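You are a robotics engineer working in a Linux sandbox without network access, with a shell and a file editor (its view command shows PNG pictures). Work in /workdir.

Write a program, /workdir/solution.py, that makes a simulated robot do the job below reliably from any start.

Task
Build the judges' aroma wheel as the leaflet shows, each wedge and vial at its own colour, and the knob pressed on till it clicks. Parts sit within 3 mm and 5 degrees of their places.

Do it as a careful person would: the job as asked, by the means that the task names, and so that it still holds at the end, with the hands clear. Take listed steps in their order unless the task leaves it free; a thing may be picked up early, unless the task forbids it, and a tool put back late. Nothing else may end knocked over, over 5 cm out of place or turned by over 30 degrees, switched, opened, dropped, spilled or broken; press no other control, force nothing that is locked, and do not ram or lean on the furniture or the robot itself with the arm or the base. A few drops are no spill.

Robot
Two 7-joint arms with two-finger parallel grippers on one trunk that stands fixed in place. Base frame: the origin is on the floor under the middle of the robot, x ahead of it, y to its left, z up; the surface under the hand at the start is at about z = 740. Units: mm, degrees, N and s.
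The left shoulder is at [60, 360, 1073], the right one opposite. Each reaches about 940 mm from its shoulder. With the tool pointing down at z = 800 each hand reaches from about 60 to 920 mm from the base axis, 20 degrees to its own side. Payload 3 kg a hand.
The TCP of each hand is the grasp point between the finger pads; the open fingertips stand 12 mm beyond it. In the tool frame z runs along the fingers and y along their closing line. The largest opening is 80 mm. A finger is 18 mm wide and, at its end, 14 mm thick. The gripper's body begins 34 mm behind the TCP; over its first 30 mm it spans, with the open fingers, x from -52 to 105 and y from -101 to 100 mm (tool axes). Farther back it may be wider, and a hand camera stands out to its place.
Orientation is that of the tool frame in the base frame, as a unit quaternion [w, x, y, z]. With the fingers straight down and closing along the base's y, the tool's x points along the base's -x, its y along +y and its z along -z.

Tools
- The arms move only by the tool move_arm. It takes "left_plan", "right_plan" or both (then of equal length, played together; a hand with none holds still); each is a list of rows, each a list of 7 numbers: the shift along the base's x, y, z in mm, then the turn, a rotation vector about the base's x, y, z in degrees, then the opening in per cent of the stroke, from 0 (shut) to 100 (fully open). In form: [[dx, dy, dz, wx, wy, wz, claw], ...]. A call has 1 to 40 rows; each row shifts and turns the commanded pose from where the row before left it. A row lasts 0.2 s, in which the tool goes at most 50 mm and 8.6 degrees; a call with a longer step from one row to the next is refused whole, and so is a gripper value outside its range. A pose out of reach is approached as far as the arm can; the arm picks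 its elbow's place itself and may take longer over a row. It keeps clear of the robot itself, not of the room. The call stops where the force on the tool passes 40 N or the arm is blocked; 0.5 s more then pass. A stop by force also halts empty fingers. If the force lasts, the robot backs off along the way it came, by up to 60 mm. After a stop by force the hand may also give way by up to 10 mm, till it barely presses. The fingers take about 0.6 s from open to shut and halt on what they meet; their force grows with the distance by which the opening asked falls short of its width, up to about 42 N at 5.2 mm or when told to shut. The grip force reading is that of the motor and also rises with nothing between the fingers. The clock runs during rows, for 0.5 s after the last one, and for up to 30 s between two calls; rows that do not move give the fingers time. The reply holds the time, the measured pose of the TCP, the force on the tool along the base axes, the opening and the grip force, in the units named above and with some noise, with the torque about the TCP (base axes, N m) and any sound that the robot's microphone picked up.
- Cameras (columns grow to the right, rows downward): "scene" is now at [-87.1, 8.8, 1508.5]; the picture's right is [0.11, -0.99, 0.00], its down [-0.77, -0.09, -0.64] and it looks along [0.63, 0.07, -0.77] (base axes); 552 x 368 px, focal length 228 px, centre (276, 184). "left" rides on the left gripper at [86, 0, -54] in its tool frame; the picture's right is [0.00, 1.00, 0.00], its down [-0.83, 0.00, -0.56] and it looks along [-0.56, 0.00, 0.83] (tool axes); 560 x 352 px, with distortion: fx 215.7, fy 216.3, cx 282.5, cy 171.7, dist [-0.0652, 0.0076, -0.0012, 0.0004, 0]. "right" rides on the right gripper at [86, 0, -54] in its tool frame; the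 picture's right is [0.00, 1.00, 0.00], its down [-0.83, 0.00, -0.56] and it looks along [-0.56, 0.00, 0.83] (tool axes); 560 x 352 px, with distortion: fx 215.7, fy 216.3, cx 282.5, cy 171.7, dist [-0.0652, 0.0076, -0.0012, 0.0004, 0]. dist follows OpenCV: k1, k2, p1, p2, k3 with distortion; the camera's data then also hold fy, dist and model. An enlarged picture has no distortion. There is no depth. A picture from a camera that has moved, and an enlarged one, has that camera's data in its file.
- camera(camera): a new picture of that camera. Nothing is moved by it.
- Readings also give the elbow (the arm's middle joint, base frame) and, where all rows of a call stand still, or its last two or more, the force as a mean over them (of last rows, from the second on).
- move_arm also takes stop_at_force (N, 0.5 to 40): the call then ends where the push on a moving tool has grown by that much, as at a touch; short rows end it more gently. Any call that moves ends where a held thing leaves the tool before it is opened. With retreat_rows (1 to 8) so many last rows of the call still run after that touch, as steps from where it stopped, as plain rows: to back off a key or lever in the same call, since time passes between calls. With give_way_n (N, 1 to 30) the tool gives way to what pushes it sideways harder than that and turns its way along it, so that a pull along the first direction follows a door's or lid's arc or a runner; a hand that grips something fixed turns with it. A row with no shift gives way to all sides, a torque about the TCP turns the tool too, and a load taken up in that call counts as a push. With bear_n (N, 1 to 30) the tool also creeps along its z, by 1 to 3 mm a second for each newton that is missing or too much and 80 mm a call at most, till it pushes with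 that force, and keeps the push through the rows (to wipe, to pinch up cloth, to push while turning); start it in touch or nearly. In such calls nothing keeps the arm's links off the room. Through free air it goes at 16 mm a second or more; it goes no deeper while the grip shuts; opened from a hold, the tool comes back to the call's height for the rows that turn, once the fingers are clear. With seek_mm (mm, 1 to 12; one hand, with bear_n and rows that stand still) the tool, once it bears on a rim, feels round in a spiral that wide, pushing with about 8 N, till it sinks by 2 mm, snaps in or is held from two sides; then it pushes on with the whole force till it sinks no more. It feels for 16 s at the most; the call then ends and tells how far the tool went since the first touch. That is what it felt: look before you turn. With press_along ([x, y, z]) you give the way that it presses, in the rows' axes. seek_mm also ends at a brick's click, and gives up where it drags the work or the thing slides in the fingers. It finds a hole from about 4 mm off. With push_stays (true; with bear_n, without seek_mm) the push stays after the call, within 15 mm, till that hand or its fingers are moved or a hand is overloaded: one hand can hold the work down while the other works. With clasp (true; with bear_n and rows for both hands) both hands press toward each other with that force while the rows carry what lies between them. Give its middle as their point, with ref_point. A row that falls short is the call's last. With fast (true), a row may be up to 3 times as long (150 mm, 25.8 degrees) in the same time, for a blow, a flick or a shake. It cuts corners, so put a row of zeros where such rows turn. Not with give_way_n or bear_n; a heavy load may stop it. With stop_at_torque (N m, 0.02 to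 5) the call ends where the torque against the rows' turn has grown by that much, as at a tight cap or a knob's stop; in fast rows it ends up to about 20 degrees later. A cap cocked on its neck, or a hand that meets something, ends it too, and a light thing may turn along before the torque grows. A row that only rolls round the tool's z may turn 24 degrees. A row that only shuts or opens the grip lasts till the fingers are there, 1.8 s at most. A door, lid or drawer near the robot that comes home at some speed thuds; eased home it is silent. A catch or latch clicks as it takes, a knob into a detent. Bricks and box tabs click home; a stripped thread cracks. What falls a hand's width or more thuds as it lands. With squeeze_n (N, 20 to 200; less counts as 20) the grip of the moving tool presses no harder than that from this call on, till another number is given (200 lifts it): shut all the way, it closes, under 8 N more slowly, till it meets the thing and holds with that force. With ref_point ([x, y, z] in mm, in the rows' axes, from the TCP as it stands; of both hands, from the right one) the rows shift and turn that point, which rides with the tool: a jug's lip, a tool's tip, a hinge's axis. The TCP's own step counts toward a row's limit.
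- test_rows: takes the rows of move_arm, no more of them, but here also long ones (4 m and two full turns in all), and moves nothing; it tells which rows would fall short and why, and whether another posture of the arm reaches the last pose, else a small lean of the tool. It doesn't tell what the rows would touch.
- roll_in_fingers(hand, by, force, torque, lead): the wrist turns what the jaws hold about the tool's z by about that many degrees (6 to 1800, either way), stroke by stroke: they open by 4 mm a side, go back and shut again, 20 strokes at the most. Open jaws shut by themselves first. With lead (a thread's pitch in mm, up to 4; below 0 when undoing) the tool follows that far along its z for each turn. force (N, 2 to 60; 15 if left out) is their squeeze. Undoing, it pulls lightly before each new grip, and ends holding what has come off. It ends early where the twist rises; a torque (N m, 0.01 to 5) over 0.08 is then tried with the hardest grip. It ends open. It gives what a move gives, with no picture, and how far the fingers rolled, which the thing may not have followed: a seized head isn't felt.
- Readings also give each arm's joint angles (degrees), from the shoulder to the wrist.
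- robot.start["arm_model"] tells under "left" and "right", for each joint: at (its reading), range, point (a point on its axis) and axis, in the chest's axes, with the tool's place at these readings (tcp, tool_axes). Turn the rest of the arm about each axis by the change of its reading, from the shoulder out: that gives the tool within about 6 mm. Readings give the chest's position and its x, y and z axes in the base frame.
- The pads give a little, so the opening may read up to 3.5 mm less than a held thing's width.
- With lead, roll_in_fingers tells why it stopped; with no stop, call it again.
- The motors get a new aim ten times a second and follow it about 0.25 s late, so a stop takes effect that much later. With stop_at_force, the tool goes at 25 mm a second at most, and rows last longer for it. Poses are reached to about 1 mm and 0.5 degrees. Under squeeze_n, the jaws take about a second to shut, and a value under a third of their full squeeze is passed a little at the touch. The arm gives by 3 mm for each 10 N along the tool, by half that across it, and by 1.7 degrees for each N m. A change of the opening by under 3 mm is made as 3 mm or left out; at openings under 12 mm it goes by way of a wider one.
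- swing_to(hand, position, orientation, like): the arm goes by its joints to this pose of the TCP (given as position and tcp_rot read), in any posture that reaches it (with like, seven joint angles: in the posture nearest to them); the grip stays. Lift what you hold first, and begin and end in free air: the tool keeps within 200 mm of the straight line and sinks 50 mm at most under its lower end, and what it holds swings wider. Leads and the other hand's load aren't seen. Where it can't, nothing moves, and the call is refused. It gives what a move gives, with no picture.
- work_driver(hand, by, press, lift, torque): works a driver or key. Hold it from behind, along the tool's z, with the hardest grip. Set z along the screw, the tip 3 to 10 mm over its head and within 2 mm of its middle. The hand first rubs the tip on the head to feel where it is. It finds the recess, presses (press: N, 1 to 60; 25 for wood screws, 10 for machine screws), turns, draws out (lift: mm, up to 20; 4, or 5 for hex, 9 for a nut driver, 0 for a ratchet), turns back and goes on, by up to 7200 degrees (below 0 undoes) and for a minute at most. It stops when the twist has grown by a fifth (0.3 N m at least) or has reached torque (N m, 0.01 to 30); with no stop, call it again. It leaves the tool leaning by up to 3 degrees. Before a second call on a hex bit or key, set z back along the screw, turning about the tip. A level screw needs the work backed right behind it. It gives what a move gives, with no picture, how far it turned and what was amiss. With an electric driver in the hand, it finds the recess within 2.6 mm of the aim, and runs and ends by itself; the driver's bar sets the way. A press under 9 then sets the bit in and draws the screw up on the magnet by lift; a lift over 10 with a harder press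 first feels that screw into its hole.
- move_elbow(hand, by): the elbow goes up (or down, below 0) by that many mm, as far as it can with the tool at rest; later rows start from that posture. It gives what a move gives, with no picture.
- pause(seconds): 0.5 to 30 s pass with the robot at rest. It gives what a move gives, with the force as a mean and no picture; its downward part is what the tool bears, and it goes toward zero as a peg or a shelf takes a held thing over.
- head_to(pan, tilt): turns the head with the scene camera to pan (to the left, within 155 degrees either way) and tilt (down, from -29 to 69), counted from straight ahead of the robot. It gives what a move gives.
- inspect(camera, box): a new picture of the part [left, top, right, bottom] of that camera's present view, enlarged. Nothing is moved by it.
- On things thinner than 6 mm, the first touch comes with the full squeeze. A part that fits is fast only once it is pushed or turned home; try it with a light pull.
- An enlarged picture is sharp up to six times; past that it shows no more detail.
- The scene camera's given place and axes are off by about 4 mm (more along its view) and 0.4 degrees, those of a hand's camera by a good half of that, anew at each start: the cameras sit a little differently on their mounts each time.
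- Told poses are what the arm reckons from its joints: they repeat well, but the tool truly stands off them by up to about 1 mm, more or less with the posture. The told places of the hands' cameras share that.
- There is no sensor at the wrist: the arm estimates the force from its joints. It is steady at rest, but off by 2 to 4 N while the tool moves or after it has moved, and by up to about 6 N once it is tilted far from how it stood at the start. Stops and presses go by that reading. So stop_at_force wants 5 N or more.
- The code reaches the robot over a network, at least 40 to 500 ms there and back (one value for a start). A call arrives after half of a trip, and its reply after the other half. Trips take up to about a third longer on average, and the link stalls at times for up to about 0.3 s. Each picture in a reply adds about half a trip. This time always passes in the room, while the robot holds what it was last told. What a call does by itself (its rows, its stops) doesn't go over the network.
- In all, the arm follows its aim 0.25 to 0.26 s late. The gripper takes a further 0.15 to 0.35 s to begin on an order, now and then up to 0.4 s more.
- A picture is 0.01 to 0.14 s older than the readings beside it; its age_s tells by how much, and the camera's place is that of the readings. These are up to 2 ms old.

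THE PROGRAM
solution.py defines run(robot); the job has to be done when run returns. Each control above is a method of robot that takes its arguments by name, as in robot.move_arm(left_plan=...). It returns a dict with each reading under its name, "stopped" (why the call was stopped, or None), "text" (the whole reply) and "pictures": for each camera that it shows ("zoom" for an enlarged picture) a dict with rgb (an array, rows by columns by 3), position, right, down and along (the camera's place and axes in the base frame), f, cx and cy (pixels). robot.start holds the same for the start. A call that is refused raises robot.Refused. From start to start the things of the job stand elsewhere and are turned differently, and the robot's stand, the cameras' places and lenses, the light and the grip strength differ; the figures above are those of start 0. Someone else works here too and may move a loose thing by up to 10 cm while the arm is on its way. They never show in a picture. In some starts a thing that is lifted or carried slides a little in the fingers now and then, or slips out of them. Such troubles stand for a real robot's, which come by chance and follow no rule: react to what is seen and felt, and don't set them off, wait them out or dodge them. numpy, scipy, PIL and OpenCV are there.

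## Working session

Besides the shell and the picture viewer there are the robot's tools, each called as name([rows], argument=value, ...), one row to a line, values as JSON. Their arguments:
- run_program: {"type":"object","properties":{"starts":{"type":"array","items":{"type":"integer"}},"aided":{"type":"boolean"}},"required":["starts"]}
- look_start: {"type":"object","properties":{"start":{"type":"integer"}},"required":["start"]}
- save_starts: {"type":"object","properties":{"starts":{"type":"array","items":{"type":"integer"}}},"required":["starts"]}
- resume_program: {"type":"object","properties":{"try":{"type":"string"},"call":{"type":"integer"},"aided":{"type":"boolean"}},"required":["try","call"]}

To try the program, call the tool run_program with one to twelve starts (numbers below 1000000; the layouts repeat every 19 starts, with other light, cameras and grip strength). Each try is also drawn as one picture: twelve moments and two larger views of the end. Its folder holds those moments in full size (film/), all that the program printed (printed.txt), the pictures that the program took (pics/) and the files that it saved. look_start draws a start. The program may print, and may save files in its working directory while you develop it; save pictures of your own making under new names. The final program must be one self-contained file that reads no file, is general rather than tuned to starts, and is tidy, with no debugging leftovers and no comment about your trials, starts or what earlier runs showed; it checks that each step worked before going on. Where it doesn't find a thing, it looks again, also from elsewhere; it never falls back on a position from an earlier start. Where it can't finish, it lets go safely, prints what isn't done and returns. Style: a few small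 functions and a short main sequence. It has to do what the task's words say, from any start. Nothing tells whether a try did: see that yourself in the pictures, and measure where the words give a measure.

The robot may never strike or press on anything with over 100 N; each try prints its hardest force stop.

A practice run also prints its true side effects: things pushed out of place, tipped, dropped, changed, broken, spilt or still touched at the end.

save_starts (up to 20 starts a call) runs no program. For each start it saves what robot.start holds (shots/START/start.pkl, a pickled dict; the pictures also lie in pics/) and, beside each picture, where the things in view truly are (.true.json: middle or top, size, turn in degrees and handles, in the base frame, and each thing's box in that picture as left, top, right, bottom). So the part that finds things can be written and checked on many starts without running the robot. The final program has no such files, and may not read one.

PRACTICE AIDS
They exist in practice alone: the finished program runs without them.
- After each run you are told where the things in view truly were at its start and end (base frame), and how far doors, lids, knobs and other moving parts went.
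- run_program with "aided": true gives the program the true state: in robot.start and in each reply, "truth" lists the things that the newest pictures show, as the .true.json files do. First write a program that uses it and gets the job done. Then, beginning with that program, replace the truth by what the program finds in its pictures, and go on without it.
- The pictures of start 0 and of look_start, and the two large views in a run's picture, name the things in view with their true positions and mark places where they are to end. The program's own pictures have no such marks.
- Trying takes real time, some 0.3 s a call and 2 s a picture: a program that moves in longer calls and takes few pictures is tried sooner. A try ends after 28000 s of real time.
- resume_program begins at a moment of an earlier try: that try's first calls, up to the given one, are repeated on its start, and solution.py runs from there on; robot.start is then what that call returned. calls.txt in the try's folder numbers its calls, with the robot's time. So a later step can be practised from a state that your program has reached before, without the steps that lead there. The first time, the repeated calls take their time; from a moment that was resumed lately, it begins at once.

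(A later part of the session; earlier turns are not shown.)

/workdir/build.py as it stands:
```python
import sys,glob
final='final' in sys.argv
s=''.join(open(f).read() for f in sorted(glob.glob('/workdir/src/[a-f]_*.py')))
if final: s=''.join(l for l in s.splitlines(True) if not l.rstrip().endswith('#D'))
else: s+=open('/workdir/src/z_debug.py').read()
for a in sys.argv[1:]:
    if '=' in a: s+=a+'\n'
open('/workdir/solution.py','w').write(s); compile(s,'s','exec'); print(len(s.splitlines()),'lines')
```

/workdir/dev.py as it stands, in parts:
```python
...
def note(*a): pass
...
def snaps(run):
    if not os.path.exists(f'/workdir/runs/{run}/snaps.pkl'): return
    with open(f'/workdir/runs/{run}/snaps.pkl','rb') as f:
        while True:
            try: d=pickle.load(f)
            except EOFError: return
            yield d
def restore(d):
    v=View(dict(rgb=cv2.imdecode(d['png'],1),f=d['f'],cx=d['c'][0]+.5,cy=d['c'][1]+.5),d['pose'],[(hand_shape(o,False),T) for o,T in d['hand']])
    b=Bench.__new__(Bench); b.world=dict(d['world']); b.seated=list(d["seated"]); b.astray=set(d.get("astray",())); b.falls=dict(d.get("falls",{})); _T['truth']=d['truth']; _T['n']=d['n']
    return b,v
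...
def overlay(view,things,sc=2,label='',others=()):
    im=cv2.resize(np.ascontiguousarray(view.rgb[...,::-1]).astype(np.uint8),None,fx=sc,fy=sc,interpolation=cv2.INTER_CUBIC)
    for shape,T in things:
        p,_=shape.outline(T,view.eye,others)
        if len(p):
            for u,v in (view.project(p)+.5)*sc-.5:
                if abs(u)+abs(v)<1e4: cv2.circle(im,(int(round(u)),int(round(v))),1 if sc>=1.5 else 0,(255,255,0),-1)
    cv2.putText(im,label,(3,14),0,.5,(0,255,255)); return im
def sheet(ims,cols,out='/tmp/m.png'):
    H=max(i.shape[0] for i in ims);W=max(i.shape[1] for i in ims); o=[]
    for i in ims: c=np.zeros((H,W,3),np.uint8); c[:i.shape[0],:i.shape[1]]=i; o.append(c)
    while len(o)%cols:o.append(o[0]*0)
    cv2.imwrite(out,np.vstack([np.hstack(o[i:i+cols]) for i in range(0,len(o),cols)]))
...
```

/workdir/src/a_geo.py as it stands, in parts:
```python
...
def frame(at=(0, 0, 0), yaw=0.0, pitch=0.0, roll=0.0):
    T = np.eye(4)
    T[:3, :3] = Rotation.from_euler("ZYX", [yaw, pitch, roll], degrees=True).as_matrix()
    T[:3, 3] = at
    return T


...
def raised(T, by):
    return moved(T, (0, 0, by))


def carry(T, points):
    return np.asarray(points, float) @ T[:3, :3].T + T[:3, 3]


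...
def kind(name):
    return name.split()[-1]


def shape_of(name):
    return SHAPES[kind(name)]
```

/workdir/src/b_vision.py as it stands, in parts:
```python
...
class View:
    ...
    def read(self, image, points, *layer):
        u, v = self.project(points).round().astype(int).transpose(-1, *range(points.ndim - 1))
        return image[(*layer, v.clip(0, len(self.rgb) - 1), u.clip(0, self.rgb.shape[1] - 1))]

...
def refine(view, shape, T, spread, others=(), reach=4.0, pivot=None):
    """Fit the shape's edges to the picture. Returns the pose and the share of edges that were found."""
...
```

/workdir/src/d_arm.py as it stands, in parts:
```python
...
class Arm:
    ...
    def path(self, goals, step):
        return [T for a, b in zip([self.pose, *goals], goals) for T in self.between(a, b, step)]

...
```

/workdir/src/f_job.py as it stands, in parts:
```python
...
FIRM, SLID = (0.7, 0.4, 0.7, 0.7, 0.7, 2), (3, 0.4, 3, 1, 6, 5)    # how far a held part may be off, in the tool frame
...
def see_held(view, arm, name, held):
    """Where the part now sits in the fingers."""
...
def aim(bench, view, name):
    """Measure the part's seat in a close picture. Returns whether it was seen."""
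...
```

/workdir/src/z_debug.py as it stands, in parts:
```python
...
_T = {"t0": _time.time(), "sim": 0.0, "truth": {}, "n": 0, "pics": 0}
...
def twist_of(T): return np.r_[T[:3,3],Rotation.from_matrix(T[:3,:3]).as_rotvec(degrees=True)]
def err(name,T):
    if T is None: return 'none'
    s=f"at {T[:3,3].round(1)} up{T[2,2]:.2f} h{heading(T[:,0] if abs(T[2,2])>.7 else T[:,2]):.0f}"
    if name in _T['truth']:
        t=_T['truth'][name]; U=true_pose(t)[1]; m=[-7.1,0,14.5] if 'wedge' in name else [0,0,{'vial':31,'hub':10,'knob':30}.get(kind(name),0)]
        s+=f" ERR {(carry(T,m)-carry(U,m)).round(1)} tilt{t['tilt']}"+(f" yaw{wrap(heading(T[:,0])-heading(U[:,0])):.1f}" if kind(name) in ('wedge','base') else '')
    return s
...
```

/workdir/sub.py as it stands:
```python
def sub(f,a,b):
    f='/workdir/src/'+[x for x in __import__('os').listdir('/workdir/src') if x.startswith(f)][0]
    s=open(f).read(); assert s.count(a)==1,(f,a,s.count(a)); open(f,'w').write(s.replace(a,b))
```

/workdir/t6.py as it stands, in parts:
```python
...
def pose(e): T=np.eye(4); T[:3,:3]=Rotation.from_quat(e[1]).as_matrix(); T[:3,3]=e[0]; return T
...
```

```bash
cd /workdir && grep -a "^\[2[2-4][0-9] " runs/029_start106/log.txt | cut -c1-330; cat dev.py
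```

```text
[220 445s 489r]   move left 19 {} [ 400.5  600.2 1079.2] F[-0.9, -2.3, -2.4] o36.2 J[-24, -32, -14, 153, 7, 43, -42] 
[222 448s 492r]   move right 12 {} [ 772.8 -351.1  880.9] F[0.2, 1.1, 0.1] o36.2 J[-5, 41, 7, 86, -6, 53, -5] 
[223 448s 494r] update purple vial 0.43 at [ 773.2 -349.2  740. ] up1.00 h-1 ERR [-0.8 -0.2 -0. ] tilt0
[223 448s 494r] plan purple vial right cost -0.01 tip 0  to [597.1 -51.4 763.5] 1.00
[225 451s 495r]   move right 3 {} [ 773.1 -349.6  879.8] F[-0.5, 0.6, -0.3] o36.2 J[-6, 42, 9, 86, -7, 53, -14] 
[226 455s 498r]   move right 10 {'stop_at_force': 12} [ 773.7 -349.6  795.2] F[-0.3, 0.1, 0.7] o36.2 J[-5, 50, 8, 85, -8, 46, -13] 
[227 457s 499r]   stay right 0 {} [ 773.7 -349.6  795.3] 21.40 F[-0.2, -0.1, 0.9] o21.4 J[-5, 50, 8, 85, -8, 46, -13] 
[228 463s 506r]   move right 27 {} [595.3 -51.3 883.7] F[0.1, 0.7, 1.2] o20.4 J[-9, 34, 42, 111, -31, 47, -121] 
[229 464s 508r]   elbow right [595.3 -51.1 884.1] [6.1, 28.4, 25.2, 111.7, -17.1, 43.5, -129.4]
[230 464s 509r] SLID [45.4 47.9 51.2 51.8 41.6 46.  45.8 43.3 46.9 51.4] [ 3.3 -0.1 -0.4  0.2  9.5 -1.3] at [607.7 -53.4 830. ] up0.99 h152 ERR [-8.3  2.3  9.6] tilt36
[230 464s 509r] base [70.5 69.7 69.9 60.6 55.6 50.6] 0.71 at [659.9 -50.  740.8] up1.00 h-180 ERR [-0.1 -0.   0.8] tilt0 yaw0.0
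[230 464s 509r] socket at [596.5 -49.2 754.4] up1.00 h180 ERR [0.3 0.6 1.1] tilt0 yaw-0.3
[231 468s 513r]   move right 4 {'stop_at_force': 10} [593.6 -48.4 849.3] F[0.4, -0.1, 0.4] o20.4 J[5, 35, 26, 106, -13, 48, -132] stopped in row 4 (right hand): FORCE tool got
[231 468s 513r] RETRY purple vial
[232 469s 515r]   move right 4 {} [592.6 -48.4 883.6] F[-0.8, -0.2, -2.1] o20.4 J[4, 32, 28, 106, -11, 54, -133] 
[233 470s 517r]   elbow right [592.7 -48.1 883.8] [15.0, 29.7, 15.3, 105.7, -2.2, 53.0, -138.1]
[234 470s 518r] SLID [52.8 53.6 42.8 53.8 59.4 53.9 60.  56.3 53.8 54.7] [3.3 0.1 4.2 0.3 5.4 0.1] at [603.8 -50.8 824.3] up1.00 h150 ERR [-2.1  1.7  6.1] tilt28
[234 470s 518r] base [69.8 69.8 69.3 62.8 53.8 53.2] 0.70 at [660.5 -50.2 740.8] up1.00 h-180 ERR [ 0.5 -0.2  0.8] tilt0 yaw0.1
[234 470s 518r] socket at [597.  -49.4 754.4] up1.00 h180 ERR [0.9 0.4 1.1] tilt0 yaw-0.0
[235 474s 521r]   move right 4 {'stop_at_force': 10} [591.7 -48.4 849. ] F[0.1, 0.3, -0.8] o20.4 J[14, 35, 16, 102, -1, 55, -140] 
[236 475s 523r]   move right 11 {'stop_at_force': 8} [592.4 -48.3 848.8] F[0.1, 0.2, 0.8] o20.4 J[14, 36, 16, 102, -1, 56, -140] stopped in row 3 (right hand): FORCE tool got
[236 475s 523r] gap purple vial [ 1.  -0.3 24.8]
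[237 492s 558r]   stay right 0 {'bear_n': 10, 'seek_mm': 4, 'press_along': [0, 0, -1]} [595.  -47.2 847.5] 20.60 F[-1.9, 2.5, 6.3] o20.6 J[13, 36, 17, 101, -2, 56, -142] the right tool went since the first touch: [2.9, 0.8, -1.0]
[237 492s 558r] SEEK gap purple vial [ 3.6  0.8 23.5]
[238 494s 559r]   move right 4 {} [591.2 -50.3 885.9] F[0.6, 1.6, -1.9] o20.4 J[12, 32, 18, 102, -1, 60, -140] 
[239 494s 560r] SLID [63.5 63.8 66.  67.5 62.3 59.7 80.4 63.3 57.9 72.3] [-1.9 -0.3  7.2  0.  14.1  1. ] at [607.3 -54.8 822.4] up0.97 h149 ERR [ 2.9 -0.9  3.4] tilt18
[239 494s 561r] base [68.4 68.4 72.7 67.1 53.9 53.4] 0.73 at [660.9 -50.6 741. ] up1.00 h-180 ERR [ 0.9 -0.6  1. ] tilt0 yaw0.1
[239 494s 561r] socket at [598.4 -50.  754.6] up1.00 h-180 ERR [ 0.3 -0.2  1.2] tilt0 yaw0.1
[240 497s 563r]   move right 4 {'stop_at_force': 10} [597.6 -49.4 854.9] F[0.5, -0.5, -0.6] o20.4 J[10, 43, 20, 88, 4, 74, -144] 
[241 500s 567r]   move right 11 {'stop_at_force': 8} [598.  -49.3 831.6] F[1.5, -0.6, 1.0] o20.4 J[10, 46, 19, 88, 3, 72, -145] stopped in row 10 (right hand): FORCE tool got
[241 500s 567r] gap purple vial [0.7 0.3 2. ]
[242 501s 569r]   stay right 36 {} [598.  -49.3 831.6] 36.50 F[1.1, -0.5, 0.5] o36.5 J[10, 46, 19, 88, 3, 72, -145] 
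[243 503s 570r]   move right 5 {} [597.9 -49.5 916.5] F[0.4, 1.4, -1.3] o36.5 J[8, 38, 21, 87, 4, 80, -143] 
[244 503s 572r] base [94.5 94.9 33.8 95.9 77.6 45.5] 0.96 at [660.1 -49.8 741. ] up1.00 h-180 ERR [0.1 0.2 1. ] tilt0 yaw0.1
[244 503s 572r] check purple vial 0.24 [-0.3  0.1 -0.  -0.2 -0.2 -0. ] at [597.6 -49.7 763.8] up1.00 h-180 ERR [0.6 0.3 0.8] tilt0
[244 503s 572r] DONE purple vial
[245 509s 575r]   move right 23 {} [ 399.1 -599.3 1079.4] F[-0.3, 3.3, 0.1] o36.5 J[-44, -31, 6, 153, 22, 45, -53] 
[245 509s 575r] end
import sys,glob,pickle,time,json,os
def note(*a): pass
def snap(*a): pass
for f in sorted(glob.glob('/workdir/src/[a-f]_*.py')): exec(compile(open(f).read(),f,'exec'),globals())
_dbg=open('/workdir/src/z_debug.py').read(); exec(_dbg[:_dbg.index('class _Proxy')],globals())
def snaps(run):
    if not os.path.exists(f'/workdir/runs/{run}/snaps.pkl'): return
    with open(f'/workdir/runs/{run}/snaps.pkl','rb') as f:
        while True:
            try: d=pickle.load(f)
            except EOFError: return
            yield d
def restore(d):
    v=View(dict(rgb=cv2.imdecode(d['png'],1),f=d['f'],cx=d['c'][0]+.5,cy=d['c'][1]+.5),d['pose'],[(hand_shape(o,False),T) for o,T in d['hand']])
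    b=Bench.__new__(Bench); b.world=dict(d['world']); b.seated=list(d["seated"]); b.astray=set(d.get("astray",())); b.falls=dict(d.get("falls",{})); _T['truth']=d['truth']; _T['n']=d['n']
    return b,v
def truth(s):
    th={}
    for c in ['scene','left','right']:
        for t in json.load(open(f'/workdir/shots/{s}/pics/000_{c}.true.json'))['things']: th[t['name']]=t
    try: th.update(pickle.load(open(f'/workdir/data/s{s}.pkl','rb'))['truth'])
    except Exception: pass
    return dict(true_pose(t) for t in th.values())
def load(s): return pickle.load(open(f'/workdir/data/s{s}.pkl','rb'))
def overlay(view,things,sc=2,label='',others=()):
    im=cv2.resize(np.ascontiguousarray(view.rgb[...,::-1]).astype(np.uint8),None,fx=sc,fy=sc,interpolation=cv2.INTER_CUBIC)
    for shape,T in things:
        p,_=shape.outline(T,view.eye,others)
        if len(p):
            for u,v in (view.project(p)+.5)*sc-.5:
                if abs(u)+abs(v)<1e4: cv2.circle(im,(int(round(u)),int(round(v))),1 if sc>=1.5 else 0,(255,255,0),-1)
    cv2.putText(im,label,(3,14),0,.5,(0,255,255)); return im
def sheet(ims,cols,out='/tmp/m.png'):
    H=max(i.shape[0] for i in ims);W=max(i.shape[1] for i in ims); o=[]
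    for i in ims: c=np.zeros((H,W,3),np.uint8); c[:i.shape[0],:i.shape[1]]=i; o.append(c)
    while len(o)%cols:o.append(o[0]*0)
    cv2.imwrite(out,np.vstack([np.hstack(o[i:i+cols]) for i in range(0,len(o),cols)]))
np.set_printoptions(precision=2,suppress=True,linewidth=200)
```

```bash
cd /workdir && grep -a "\] SLID\|\] held" runs/0{1,2}*/log.txt | grep -a "up1.00\|up0.9" | awk '{l=$0; if (match(l,/tilt[0-9]+/)) {t=substr(l,RSTART+4,RLENGTH-4)+0; if (t>=5 && t<170) print}}' | cut -c1-260 | head -50; grep -a "\] SLID\|\] held" runs/0{1,2}*/log.txt | wc -l
```

```text
runs/018_start43/log.txt:[40 101s 158r] SLID [36.5 29.  32.1 25.6 31.2 30.1 36.9 21.4 21.7 29.5] [ 2.8  0.9  0.4 -2.4  2.3 -0.2] at [ 551.2 -145.8  802.3] up1.00 h-179 ERR [-1.6  1.5 -5.2] tilt8 yaw-3.3
runs/018_start43/log.txt:[140 321s 481r] SLID [26.2 42.  38.1 39.  36.2 31.9 34.5 24.6 23.2 29.5] [ 5.1 -0.1 -4.3 -0.3 -8.2  2.3] at [ 659.5 -114.4  807.7] up0.99 h33 ERR [-1.3 -1.1 -3.9] tilt5 yaw-4.8
runs/020_start55/log.txt:[133 300s 338r] SLID [47.  52.6 54.3 55.4 48.7 53.9 44.9 31.  35.6 29.8] [-5.   0.2  5.3 -0.3 -2.3  0. ] at [ 458.2 -626.9  800. ] up1.00 h30 ERR [87.3 40.5 42. ] tilt158
runs/023_start63/log.txt:[292 521s 585r] held [62.4 53.6 52.5 48.5 47.  47.6 43.5 41.9 54.1 43.9] [ 0.   0.  -0.2 -0.  -0.  -0. ] at [ 490.5 -219.4  804.6] up1.00 h80 ERR [-0.4  2.  -1.4] tilt168
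runs/023_start63/log.txt:[296 528s 594r] held [61.  52.1 53.2 48.2 47.6 50.2 44.5 44.4 52.1 41.4] [ 0.1  0.  -0.1 -0.  -0.  -0. ] at [ 490.1 -219.7  804.7] up1.00 h80 ERR [-0.8  1.7 -1.3] tilt168
runs/023_start63/log.txt:[300 535s 603r] held [57.8 50.5 50.6 46.4 44.4 48.5 48.5 42.3 54.2 36.7] [ 0.2  0.  -0.1 -0.   0.   0.2] at [ 490.5 -218.8  804.5] up1.00 h80 ERR [-0.7  2.2 -1.5] tilt169
runs/025_start81/log.txt:[137 254s 328r] held [52.3 51.8 50.2 44.6 44.1 44.9 44.4 43.8 39.9 42.1] [-0.2  0.3 -0.4 -0.1  0.  -0.5] at [ 611.8 -150.6  844.7] up1.00 h-20 ERR [ 0.7 12.4 -5.3] tilt41
runs/025_start81/log.txt:[140 259s 338r] SLID [47.5 47.7 40.5 44.6 43.1 44.6 37.6 44.  41.5 35.5] [ 0.5 -0.1 -0.7  0.1  2.7  0.9] at [ 610.1 -151.3  845.1] up1.00 h-21 ERR [ 1.  12.2 -5. ] tilt41
runs/025_start81/log.txt:[143 264s 348r] held [52.5 46.2 46.7 50.3 47.9 46.8 46.2 45.3 36.6 35.8] [ 0.1  0.2 -0.2 -0.1 -0.  -0.3] at [ 610.2 -150.6  844.7] up1.00 h-20 ERR [ 1.3 12.5 -4.3] tilt38
runs/025_start81/log.txt:[148 288s 395r] SLID [42.6 39.3 40.8 41.  47.  41.9 40.2 46.4 45.7 38.7] [-0.9 -0.   6.  -0.1 -2.7 -0.8] at [ 608.3 -150.5  834.4] up1.00 h-19 ERR [  1.4  12.  -10.6] tilt15
runs/025_start84/log.txt:[156 280s 377r] SLID [76.4 73.2 68.  76.6 38.5 48.  42.8 30.1 38.8 23. ] [-0.8 -0.2 -1.8  0.1  4.1  0.9] at [610.3 -99.4 847.1] up1.00 h9 ERR [-0.4  0.2 -0.9] tilt5
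runs/025_start86/log.txt:[377 675s 837r] SLID [37.9 28.3 27.6 29.8 25.9 27.1 30.4 37.7 27.1 40.1] [ 1.5  0.  10.5 -0.2  2.2  2.6] at [713.8 -69.6 820. ] up1.00 h94 ERR [  0.3   3.5 -14.1] tilt161
runs/025_start87/log.txt:[24 50s 73r] SLID [43.1 75.  62.2 56.  46.2 49.5 39.6 41.8 45.2 30. ] [ 1.   0.2 -0.5 -0.8 -7.6 -4.3] at [598.3 -52.  806.2] up0.99 h-176 ERR [-0.2  0.4 -0.2] tilt9 yaw-0.6
runs/027_start24/log.txt:[23 48s 79r] SLID [40.8 60.  71.8 36.9 43.7 51.  30.8 30.1 42.7 25.4] [ -0.8  -0.    3.2   0.2 -19.9   0.8] at [ 553.2 -159.2  804.3] up0.94 h-179 ERR [ 2.  -2.2 -4.5] tilt24 yaw3.3
runs/028_start102/log.txt:[258 540s 668r] SLID [83.  83.2 88.9 61.8 66.5 73.6 52.9 61.4 72.  53.9] [-1.2 -0.1  0.5  0.2 -5.   0.3] at [690.8  68.3 827.9] up1.00 h-12 ERR [ 0.2  1.7 -0.2] tilt5
runs/028_start103/log.txt:[236 471s 514r] SLID [65.4 60.5 54.7 60.2 63.6 54.2 55.8 77.5 60.9 55.3] [ 1.7 -0.3 10.7  1.2 -3.2  6.3] at [ 616.8 -117.4  844.5] up1.00 h41 ERR [-0.4 -0.5  0.4] tilt5
runs/028_start103/log.txt:[240 477s 524r] SLID [75.5 67.9 59.5 87.1 66.8 65.1 85.9 64.2 58.9 67.5] [-2.4  0.1  1.2 -0.5 10.7  0.1] at [655.9 -71.2 827.2] up0.98 h56 ERR [-0.2 -0.2 -0.3] tilt8
runs/028_start23/log.txt:[425 800s 938r] SLID [69.7 70.8 67.8 66.7 73.7 70.8 73.2 76.4 66.9 70.6] [-3.3  0.2  8.2 -0.1  0.7 -0.9] at [ 591.4 -211.9  819.6] up1.00 h-167 ERR [-3.  -1.7 -3.4] tilt36
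runs/029_start106/log.txt:[230 464s 509r] SLID [45.4 47.9 51.2 51.8 41.6 46.  45.8 43.3 46.9 51.4] [ 3.3 -0.1 -0.4  0.2  9.5 -1.3] at [607.7 -53.4 830. ] up0.99 h152 ERR [-8.3  2.3  9.6] tilt36
runs/029_start106/log.txt:[234 470s 518r] SLID [52.8 53.6 42.8 53.8 59.4 53.9 60.  56.3 53.8 54.7] [3.3 0.1 4.2 0.3 5.4 0.1] at [603.8 -50.8 824.3] up1.00 h150 ERR [-2.1  1.7  6.1] tilt28
runs/029_start106/log.txt:[239 494s 560r] SLID [63.5 63.8 66.  67.5 62.3 59.7 80.4 63.3 57.9 72.3] [-1.9 -0.3  7.2  0.  14.1  1. ] at [607.3 -54.8 822.4] up0.97 h149 ERR [ 2.9 -0.9  3.4] tilt18
1792
```

```bash
cd /workdir && cat > t48.py <<'E'
from dev import *
ims=[]
for d in snaps('029_start106'):
    if d['tag']=='place' and d['n']>225:
        b,v=restore(d); name,pose,held,final=d['args']
        ims.append(overlay(v,[(shape_of(name),pose@held)],1,str(d['n'])))
        print(d['n'],d['truth'][name])
sheet(ims,2)
E
python t48.py
```

```text
230 {'name': 'purple aroma vial', 'centre': [611.0, -55.0, 851.0], 'size': [22.0, 22.0, 62.0], 'yaw': -175.0, 'tilt': 36, 'foot_top_z': [818.0, 884.0]}
234 {'name': 'purple aroma vial', 'centre': [603.0, -52.0, 849.0], 'size': [22.0, 22.0, 62.0], 'yaw': -178.0, 'tilt': 28, 'foot_top_z': [815.0, 883.0]}
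239 {'name': 'purple aroma vial', 'centre': [597.0, -52.0, 849.0], 'size': [22.0, 22.0, 62.0], 'yaw': -180.0, 'tilt': 18, 'foot_top_z': [816.0, 883.0]}
```

View /tmp/m.png

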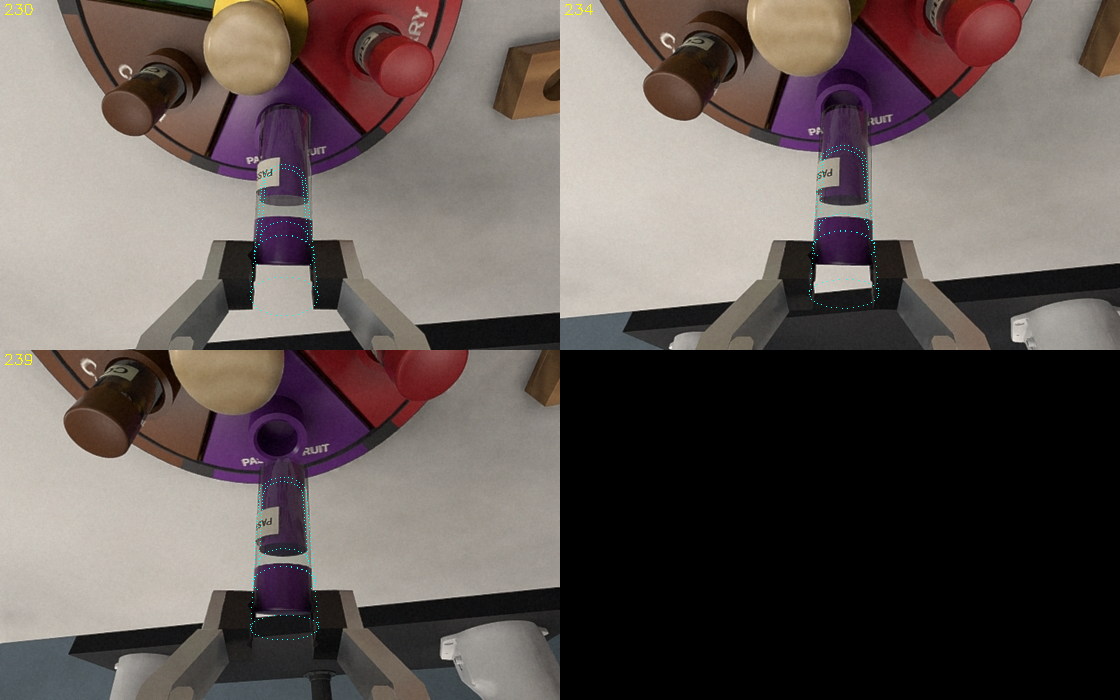

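```bash
cd /workdir && cat > t49.py <<'E'
from dev import *
import multiprocessing as mp
def errv(name,T):
    t=_T['truth'][name]; m=[-7.1,0,14.5] if 'wedge' in name else [0,0,{'vial':31,'hub':10,'knob':30}.get(kind(name),0)]
    return np.linalg.norm(carry(T,m)-np.array(t['centre'])), np.degrees(np.arccos(np.clip(T[2,2],-1,1)))-t['tilt']
def job(run):
    out=[]
    for d in snaps(run):
        if d['tag']!='place': continue
        b,v=restore(d); name,pose,held,final=d['args']
        if name not in d['truth']: continue
        T,found=refine(v,shape_of(name),pose@held,FIRM,reach=1,pivot=pose); fits=[(found+.07,T)]
        if found>.75: continue
        for down,tip in itertools.product((0,-4,-8),(0,-7,7)):
            fits.append(refine(v,shape_of(name),raised(pose@frame(pitch=tip)@held,down),SLID,reach=2.5,pivot=pose)[::-1])
        s,T=max(fits,key=lambda f:f[0])
        if s>.78: continue
        wide=[]
        for down,tip in itertools.product((-2,-7,-12),(-38,-27,-16,0,16,27,38)):
            wide.append((*refine(v,shape_of(name),raised(pose@frame(pitch=tip)@held,down),SLID,reach=2.5,pivot=pose)[::-1],down,tip))
        s2,T2,dn,tp=max(wide,key=lambda f:f[0])
        out.append((run,d['n'],name,s,*errv(name,T),s2,*errv(name,T2),dn,tp))
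    return out
runs=sorted(os.path.basename(r) for r in glob.glob('runs/02[5-9]_*'))+['018_start43']
with mp.Pool(2) as p: R=sum(p.map(job,runs,1),[])
pickle.dump(R,open('/tmp/held.pkl','wb'))
print(len(R))
for r in sorted(R,key=lambda r:r[3]-r[6])[:40]: print(r[0],r[1],r[2],'old %.2f err %.1f dt %.0f | new %.2f err %.1f dt %.0f'%r[3:9],r[9:])
E
OMP_NUM_THREADS=1 timeout 570 python t49.py
```

```text
multiprocessing.pool.RemoteTraceback: 
"""
Traceback (most recent call last):
  File "/workdir/t49.py", line 22, in job
    out.append((run,d['n'],name,s,*errv(name,T),s2,*errv(name,T2),dn,tp))
                                   ~~~~^^^^^^^^
  File "/workdir/t49.py", line 4, in errv
    t=_T['truth'][name]; m=[-7.1,0,14.5] if 'wedge' in name else [0,0,{'vial':31,'hub':10,'knob':30}.get(kind(name),0)]
      ^^
NameError: name '_T' is not defined. Did you mean: 'T'?
"""

The above exception was the direct cause of the following exception:

Traceback (most recent call last):
  File "/workdir/t49.py", line 25, in <module>
    with mp.Pool(2) as p: R=sum(p.map(job,runs,1),[])
                                ~~~~~^^^^^^^^^^^^
NameError: name '_T' is not defined
```

```bash
cd /workdir && sed -i 's/^from dev import \*/from dev import *\nfrom dev import _T/' t49.py && OMP_NUM_THREADS=1 timeout 570 python t49.py
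```

```text
99
025_start81 159 hub old 0.43 err 10.3 dt 39 | new 0.84 err 0.7 dt 0 (-2, 38)
029_start106 230 purple vial old 0.52 err 12.9 dt -27 | new 0.89 err 0.8 dt 1 (-12, 38)
025_start81 140 hub old 0.48 err 13.2 dt -38 | new 0.75 err 2.1 dt -1 (-7, 38)
025_start81 143 hub old 0.52 err 13.3 dt -38 | new 0.78 err 2.1 dt -0 (-7, 38)
029_start106 234 purple vial old 0.60 err 6.7 dt -23 | new 0.84 err 2.7 dt -2 (-12, 27)
025_start81 154 hub old 0.61 err 4.4 dt 6 | new 0.84 err 1.1 dt 1 (-7, 16)
025_start86 377 green vial old 0.40 err 14.5 dt -159 | new 0.61 err 21.7 dt -124 (-12, -38)
025_start81 137 hub old 0.52 err 13.5 dt -41 | new 0.72 err 1.5 dt -0 (-7, 38)
025_start81 163 hub old 0.43 err 10.9 dt 38 | new 0.56 err 2.8 dt -1 (-2, 38)
027_start86 303 brown vial old 0.68 err 1.5 dt -1 | new 0.81 err 1.0 dt 0 (-2, 0)
027_start24 23 purple wedge old 0.72 err 5.4 dt -4 | new 0.85 err 0.6 dt -0 (-2, -27)
027_start96 56 yellow wedge old 0.61 err 5.6 dt 4 | new 0.69 err 1.6 dt -1 (-12, 0)
025_start81 148 hub old 0.47 err 16.1 dt -12 | new 0.55 err 17.5 dt 18 (-7, -38)
028_start101 402 yellow vial old 0.65 err 16.9 dt 1 | new 0.69 err 8.9 dt 2 (-7, 0)
025_start81 167 hub old 0.37 err 11.6 dt 33 | new 0.40 err 17.4 dt 61 (-2, -27)
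028_start101 113 yellow wedge old 0.64 err 1.0 dt 1 | new 0.67 err 2.5 dt 3 (-2, -16)
018_start43 140 green wedge old 0.42 err 4.2 dt 3 | new 0.43 err 15.7 dt 27 (-7, -27)
026_start86 88 yellow wedge old 0.78 err 0.5 dt 1 | new 0.79 err 0.5 dt 1 (-12, 0)
028_start101 96 yellow wedge old 0.70 err 1.8 dt 0 | new 0.69 err 1.6 dt 0 (-2, 0)
028_start27 95 green wedge old 0.78 err 1.4 dt 0 | new 0.77 err 1.4 dt 0 (-2, 0)
028_start23 425 red vial old 0.76 err 4.9 dt -35 | new 0.76 err 5.7 dt -17 (-2, 16)
025_start90 307 knob old 0.78 err 1.7 dt 1 | new 0.77 err 1.7 dt 1 (-2, 0)
025_start90 120 brown wedge old 0.65 err 0.8 dt 1 | new 0.64 err 0.9 dt 0 (-2, 0)
028_start102 21 purple wedge old 0.73 err 0.6 dt 0 | new 0.72 err 0.6 dt 0 (-2, 0)
026_start83 83 brown wedge old 0.68 err 1.3 dt 1 | new 0.66 err 0.7 dt 0 (-2, 0)
025_start82 21 purple wedge old 0.57 err 0.9 dt 0 | new 0.55 err 2.0 dt 1 (-2, 0)
027_start96 21 purple wedge old 0.77 err 1.3 dt 1 | new 0.75 err 1.3 dt 1 (-2, 0)
026_start94 20 purple wedge old 0.76 err 0.9 dt 0 | new 0.74 err 1.0 dt 0 (-2, 0)
025_start90 55 red wedge old 0.77 err 0.6 dt 0 | new 0.75 err 0.6 dt 1 (-2, 0)
029_start109 50 red wedge old 0.78 err 0.7 dt 0 | new 0.75 err 0.9 dt 1 (-2, 0)
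026_start94 147 brown wedge old 0.66 err 1.7 dt -1 | new 0.64 err 2.2 dt 1 (-2, 16)
025_start86 141 brown wedge old 0.72 err 0.8 dt 1 | new 0.69 err 0.9 dt 1 (-2, 0)
026_start95 227 yellow vial old 0.77 err 3.4 dt 4 | new 0.75 err 11.0 dt 10 (-12, -16)
027_start96 61 yellow wedge old 0.73 err 0.7 dt -1 | new 0.70 err 0.8 dt -1 (-2, 0)
028_start103 236 green vial old 0.77 err 0.7 dt -1 | new 0.75 err 1.3 dt -2 (-12, 0)
028_start102 37 red wedge old 0.73 err 0.9 dt 0 | new 0.70 err 1.0 dt 1 (-2, 0)
027_start97 112 green wedge old 0.68 err 0.8 dt 0 | new 0.65 err 0.5 dt 0 (-2, 0)
028_start97 101 green wedge old 0.69 err 0.8 dt 0 | new 0.65 err 0.6 dt 1 (-2, 0)
026_start87 420 purple vial old 0.76 err 1.0 dt -0 | new 0.72 err 0.8 dt 1 (-2, 0)
026_start83 52 yellow wedge old 0.77 err 0.6 dt 0 | new 0.74 err 0.7 dt 1 (-2, 0)
```

```bash
cd /workdir && python - <<'E'
from sub import sub
sub('f','''    for down, tip in itertools.product((0, -4, -8), (0, -7, 7)):
        start = raised(arm.pose @ frame(pitch=tip) @ held, down)
        fits.append(refine(view, shape_of(name), start, SLID, reach=2.5, pivot=arm.pose)[::-1])
''','''    for downs, tips, doubt in (((0, -4, -8), (0, -7, 7), 0), ((-2, -7, -12), (0, -16, 16, -27, 27, -38, 38), 0.05)):
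        if max(score for score, _ in fits) < 0.78 or not doubt:
            for down, tip in itertools.product(downs, tips):
                start = raised(arm.pose @ frame(pitch=tip) @ held, down)
                T, found = refine(view, shape_of(name), start, SLID, reach=2.5, pivot=arm.pose)
                fits.append((found - doubt, T))
''')
E
sed -n '/^def see_held/,/^def aim/p' src/f_job.py
```

```text
def see_held(view, arm, name, held):
    """Where the part now sits in the fingers."""
    T, found = refine(view, shape_of(name), arm.pose @ held, FIRM, reach=1, pivot=arm.pose)
    fits = [(found + 0.07, T)]
    for downs, tips, doubt in (((0, -4, -8), (0, -7, 7), 0), ((-2, -7, -12), (0, -16, 16, -27, 27, -38, 38), 0.05)):
        if max(score for score, _ in fits) < 0.78 or not doubt:
            for down, tip in itertools.product(downs, tips):
                start = raised(arm.pose @ frame(pitch=tip) @ held, down)
                T, found = refine(view, shape_of(name), start, SLID, reach=2.5, pivot=arm.pose)
                fits.append((found - doubt, T))
    T = max(fits, key=lambda f: f[0])[1]
    note("held" if T is fits[0][1] else "SLID", np.array([f[0] for f in fits]) * 100, twist_of(np.linalg.inv(arm.pose) @ T @ np.linalg.inv(held)), err(name, T))  #D
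    return np.linalg.inv(arm.pose) @ T


def aim(bench, view, name):
```

```bash
cd /workdir && python - <<'E'
import re
f='/workdir/src/f_job.py'; s=open(f).read()
a=s.index('def see_held'); b=s.index('def aim(')
s=s[:a]+'''def see_held(view, arm, name, held):
    """Where the part now sits in the fingers: where it was, a little lower, or swung far round."""
    def slid(downs, tips, bonus):
        for down, tip in itertools.product(downs, tips):
            start = raised(arm.pose @ frame(pitch=tip) @ held, down)
            T, found = refine(view, shape_of(name), start, SLID, reach=2.5, pivot=arm.pose)
            yield found + bonus, T

    T, found = refine(view, shape_of(name), arm.pose @ held, FIRM, reach=1, pivot=arm.pose)
    fits = [(found + 0.07, T), *slid((0, -4, -8), (0, -7, 7), 0)]
    if all(score < 0.78 for score, _ in fits):
        fits += slid((-2, -7, -12), (0, -16, 16, -27, 27, -38, 38), -0.05)
    T = max(fits, key=lambda f: f[0])[1]
    note("held" if T is fits[0][1] else "SLID", len(fits), fits[0][0], max(f[0] for f in fits), twist_of(np.linalg.inv(arm.pose) @ T @ np.linalg.inv(held)), err(name, T))  #D
    return np.linalg.inv(arm.pose) @ T


'''+s[b:]
open(f,'w').write(s)
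E
cat > t50.py <<'E'
from dev import *
import types
for run,ns in (('029_start106',(230,234,239)),('025_start81',(137,159)),('027_start24',(23,))):
    for d in snaps(run):
        if d['tag']=='place' and d['n'] in ns:
            b,v=restore(d); name,pose,held,final=d['args']; t=time.time()
            see_held(v,types.SimpleNamespace(pose=pose),name,held); print(time.time()-t)
E
python t50.py; python build.py LIMIT=150
```

```text
[230 0s 1r] SLID 31 0.45 0.84 [ 1.02 -0.31 13.38 -0.5  37.27  2.24] at [629.3 -58.1 826.9] up0.80 h144 ERR [-0.1  0.6  0.6] tilt36
0.5667760372161865
[234 0s 1r] SLID 31 0.53 0.79 [ 0.31 -0.29 12.57 -0.43 26.28  2.13] at [617.9 -54.8 823.3] up0.90 h146 ERR [1.6 0.6 2. ] tilt28
0.5353739261627197
[239 0s 1r] SLID 10 0.63 0.80 [-1.88 -0.3   7.19  0.02 14.13  1.04] at [607.3 -54.8 822.4] up0.97 h149 ERR [ 2.9 -0.9  3.4] tilt18
0.1773519515991211
[137 0s 2r] SLID 31 0.52 0.67 [ 4.9   0.37 -0.2  -0.98 40.7   4.09] at [ 611.3 -169.   851.1] up0.76 h-19 ERR [ 0.4  0.5 -1.3] tilt41
0.3919336795806885
[159 0s 2r] SLID 31 0.43 0.79 [ 0.36  0.18  0.45 -0.58 33.11  1.71] at [ 612.1 -143.4  848.7] up0.99 h-24 ERR [-0.3  0.2  0.6] tilt8
0.40001654624938965
[23 0s 3r] SLID 31 0.41 0.80 [  2.15  -0.12  -0.37  -0.03 -23.85  -0.45] at [ 552.4 -158.1  808.5] up0.92 h-177 ERR [ 0.5 -0.3 -0.4] tilt24 yaw5.4
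0.49554991722106934
1186 lines
```

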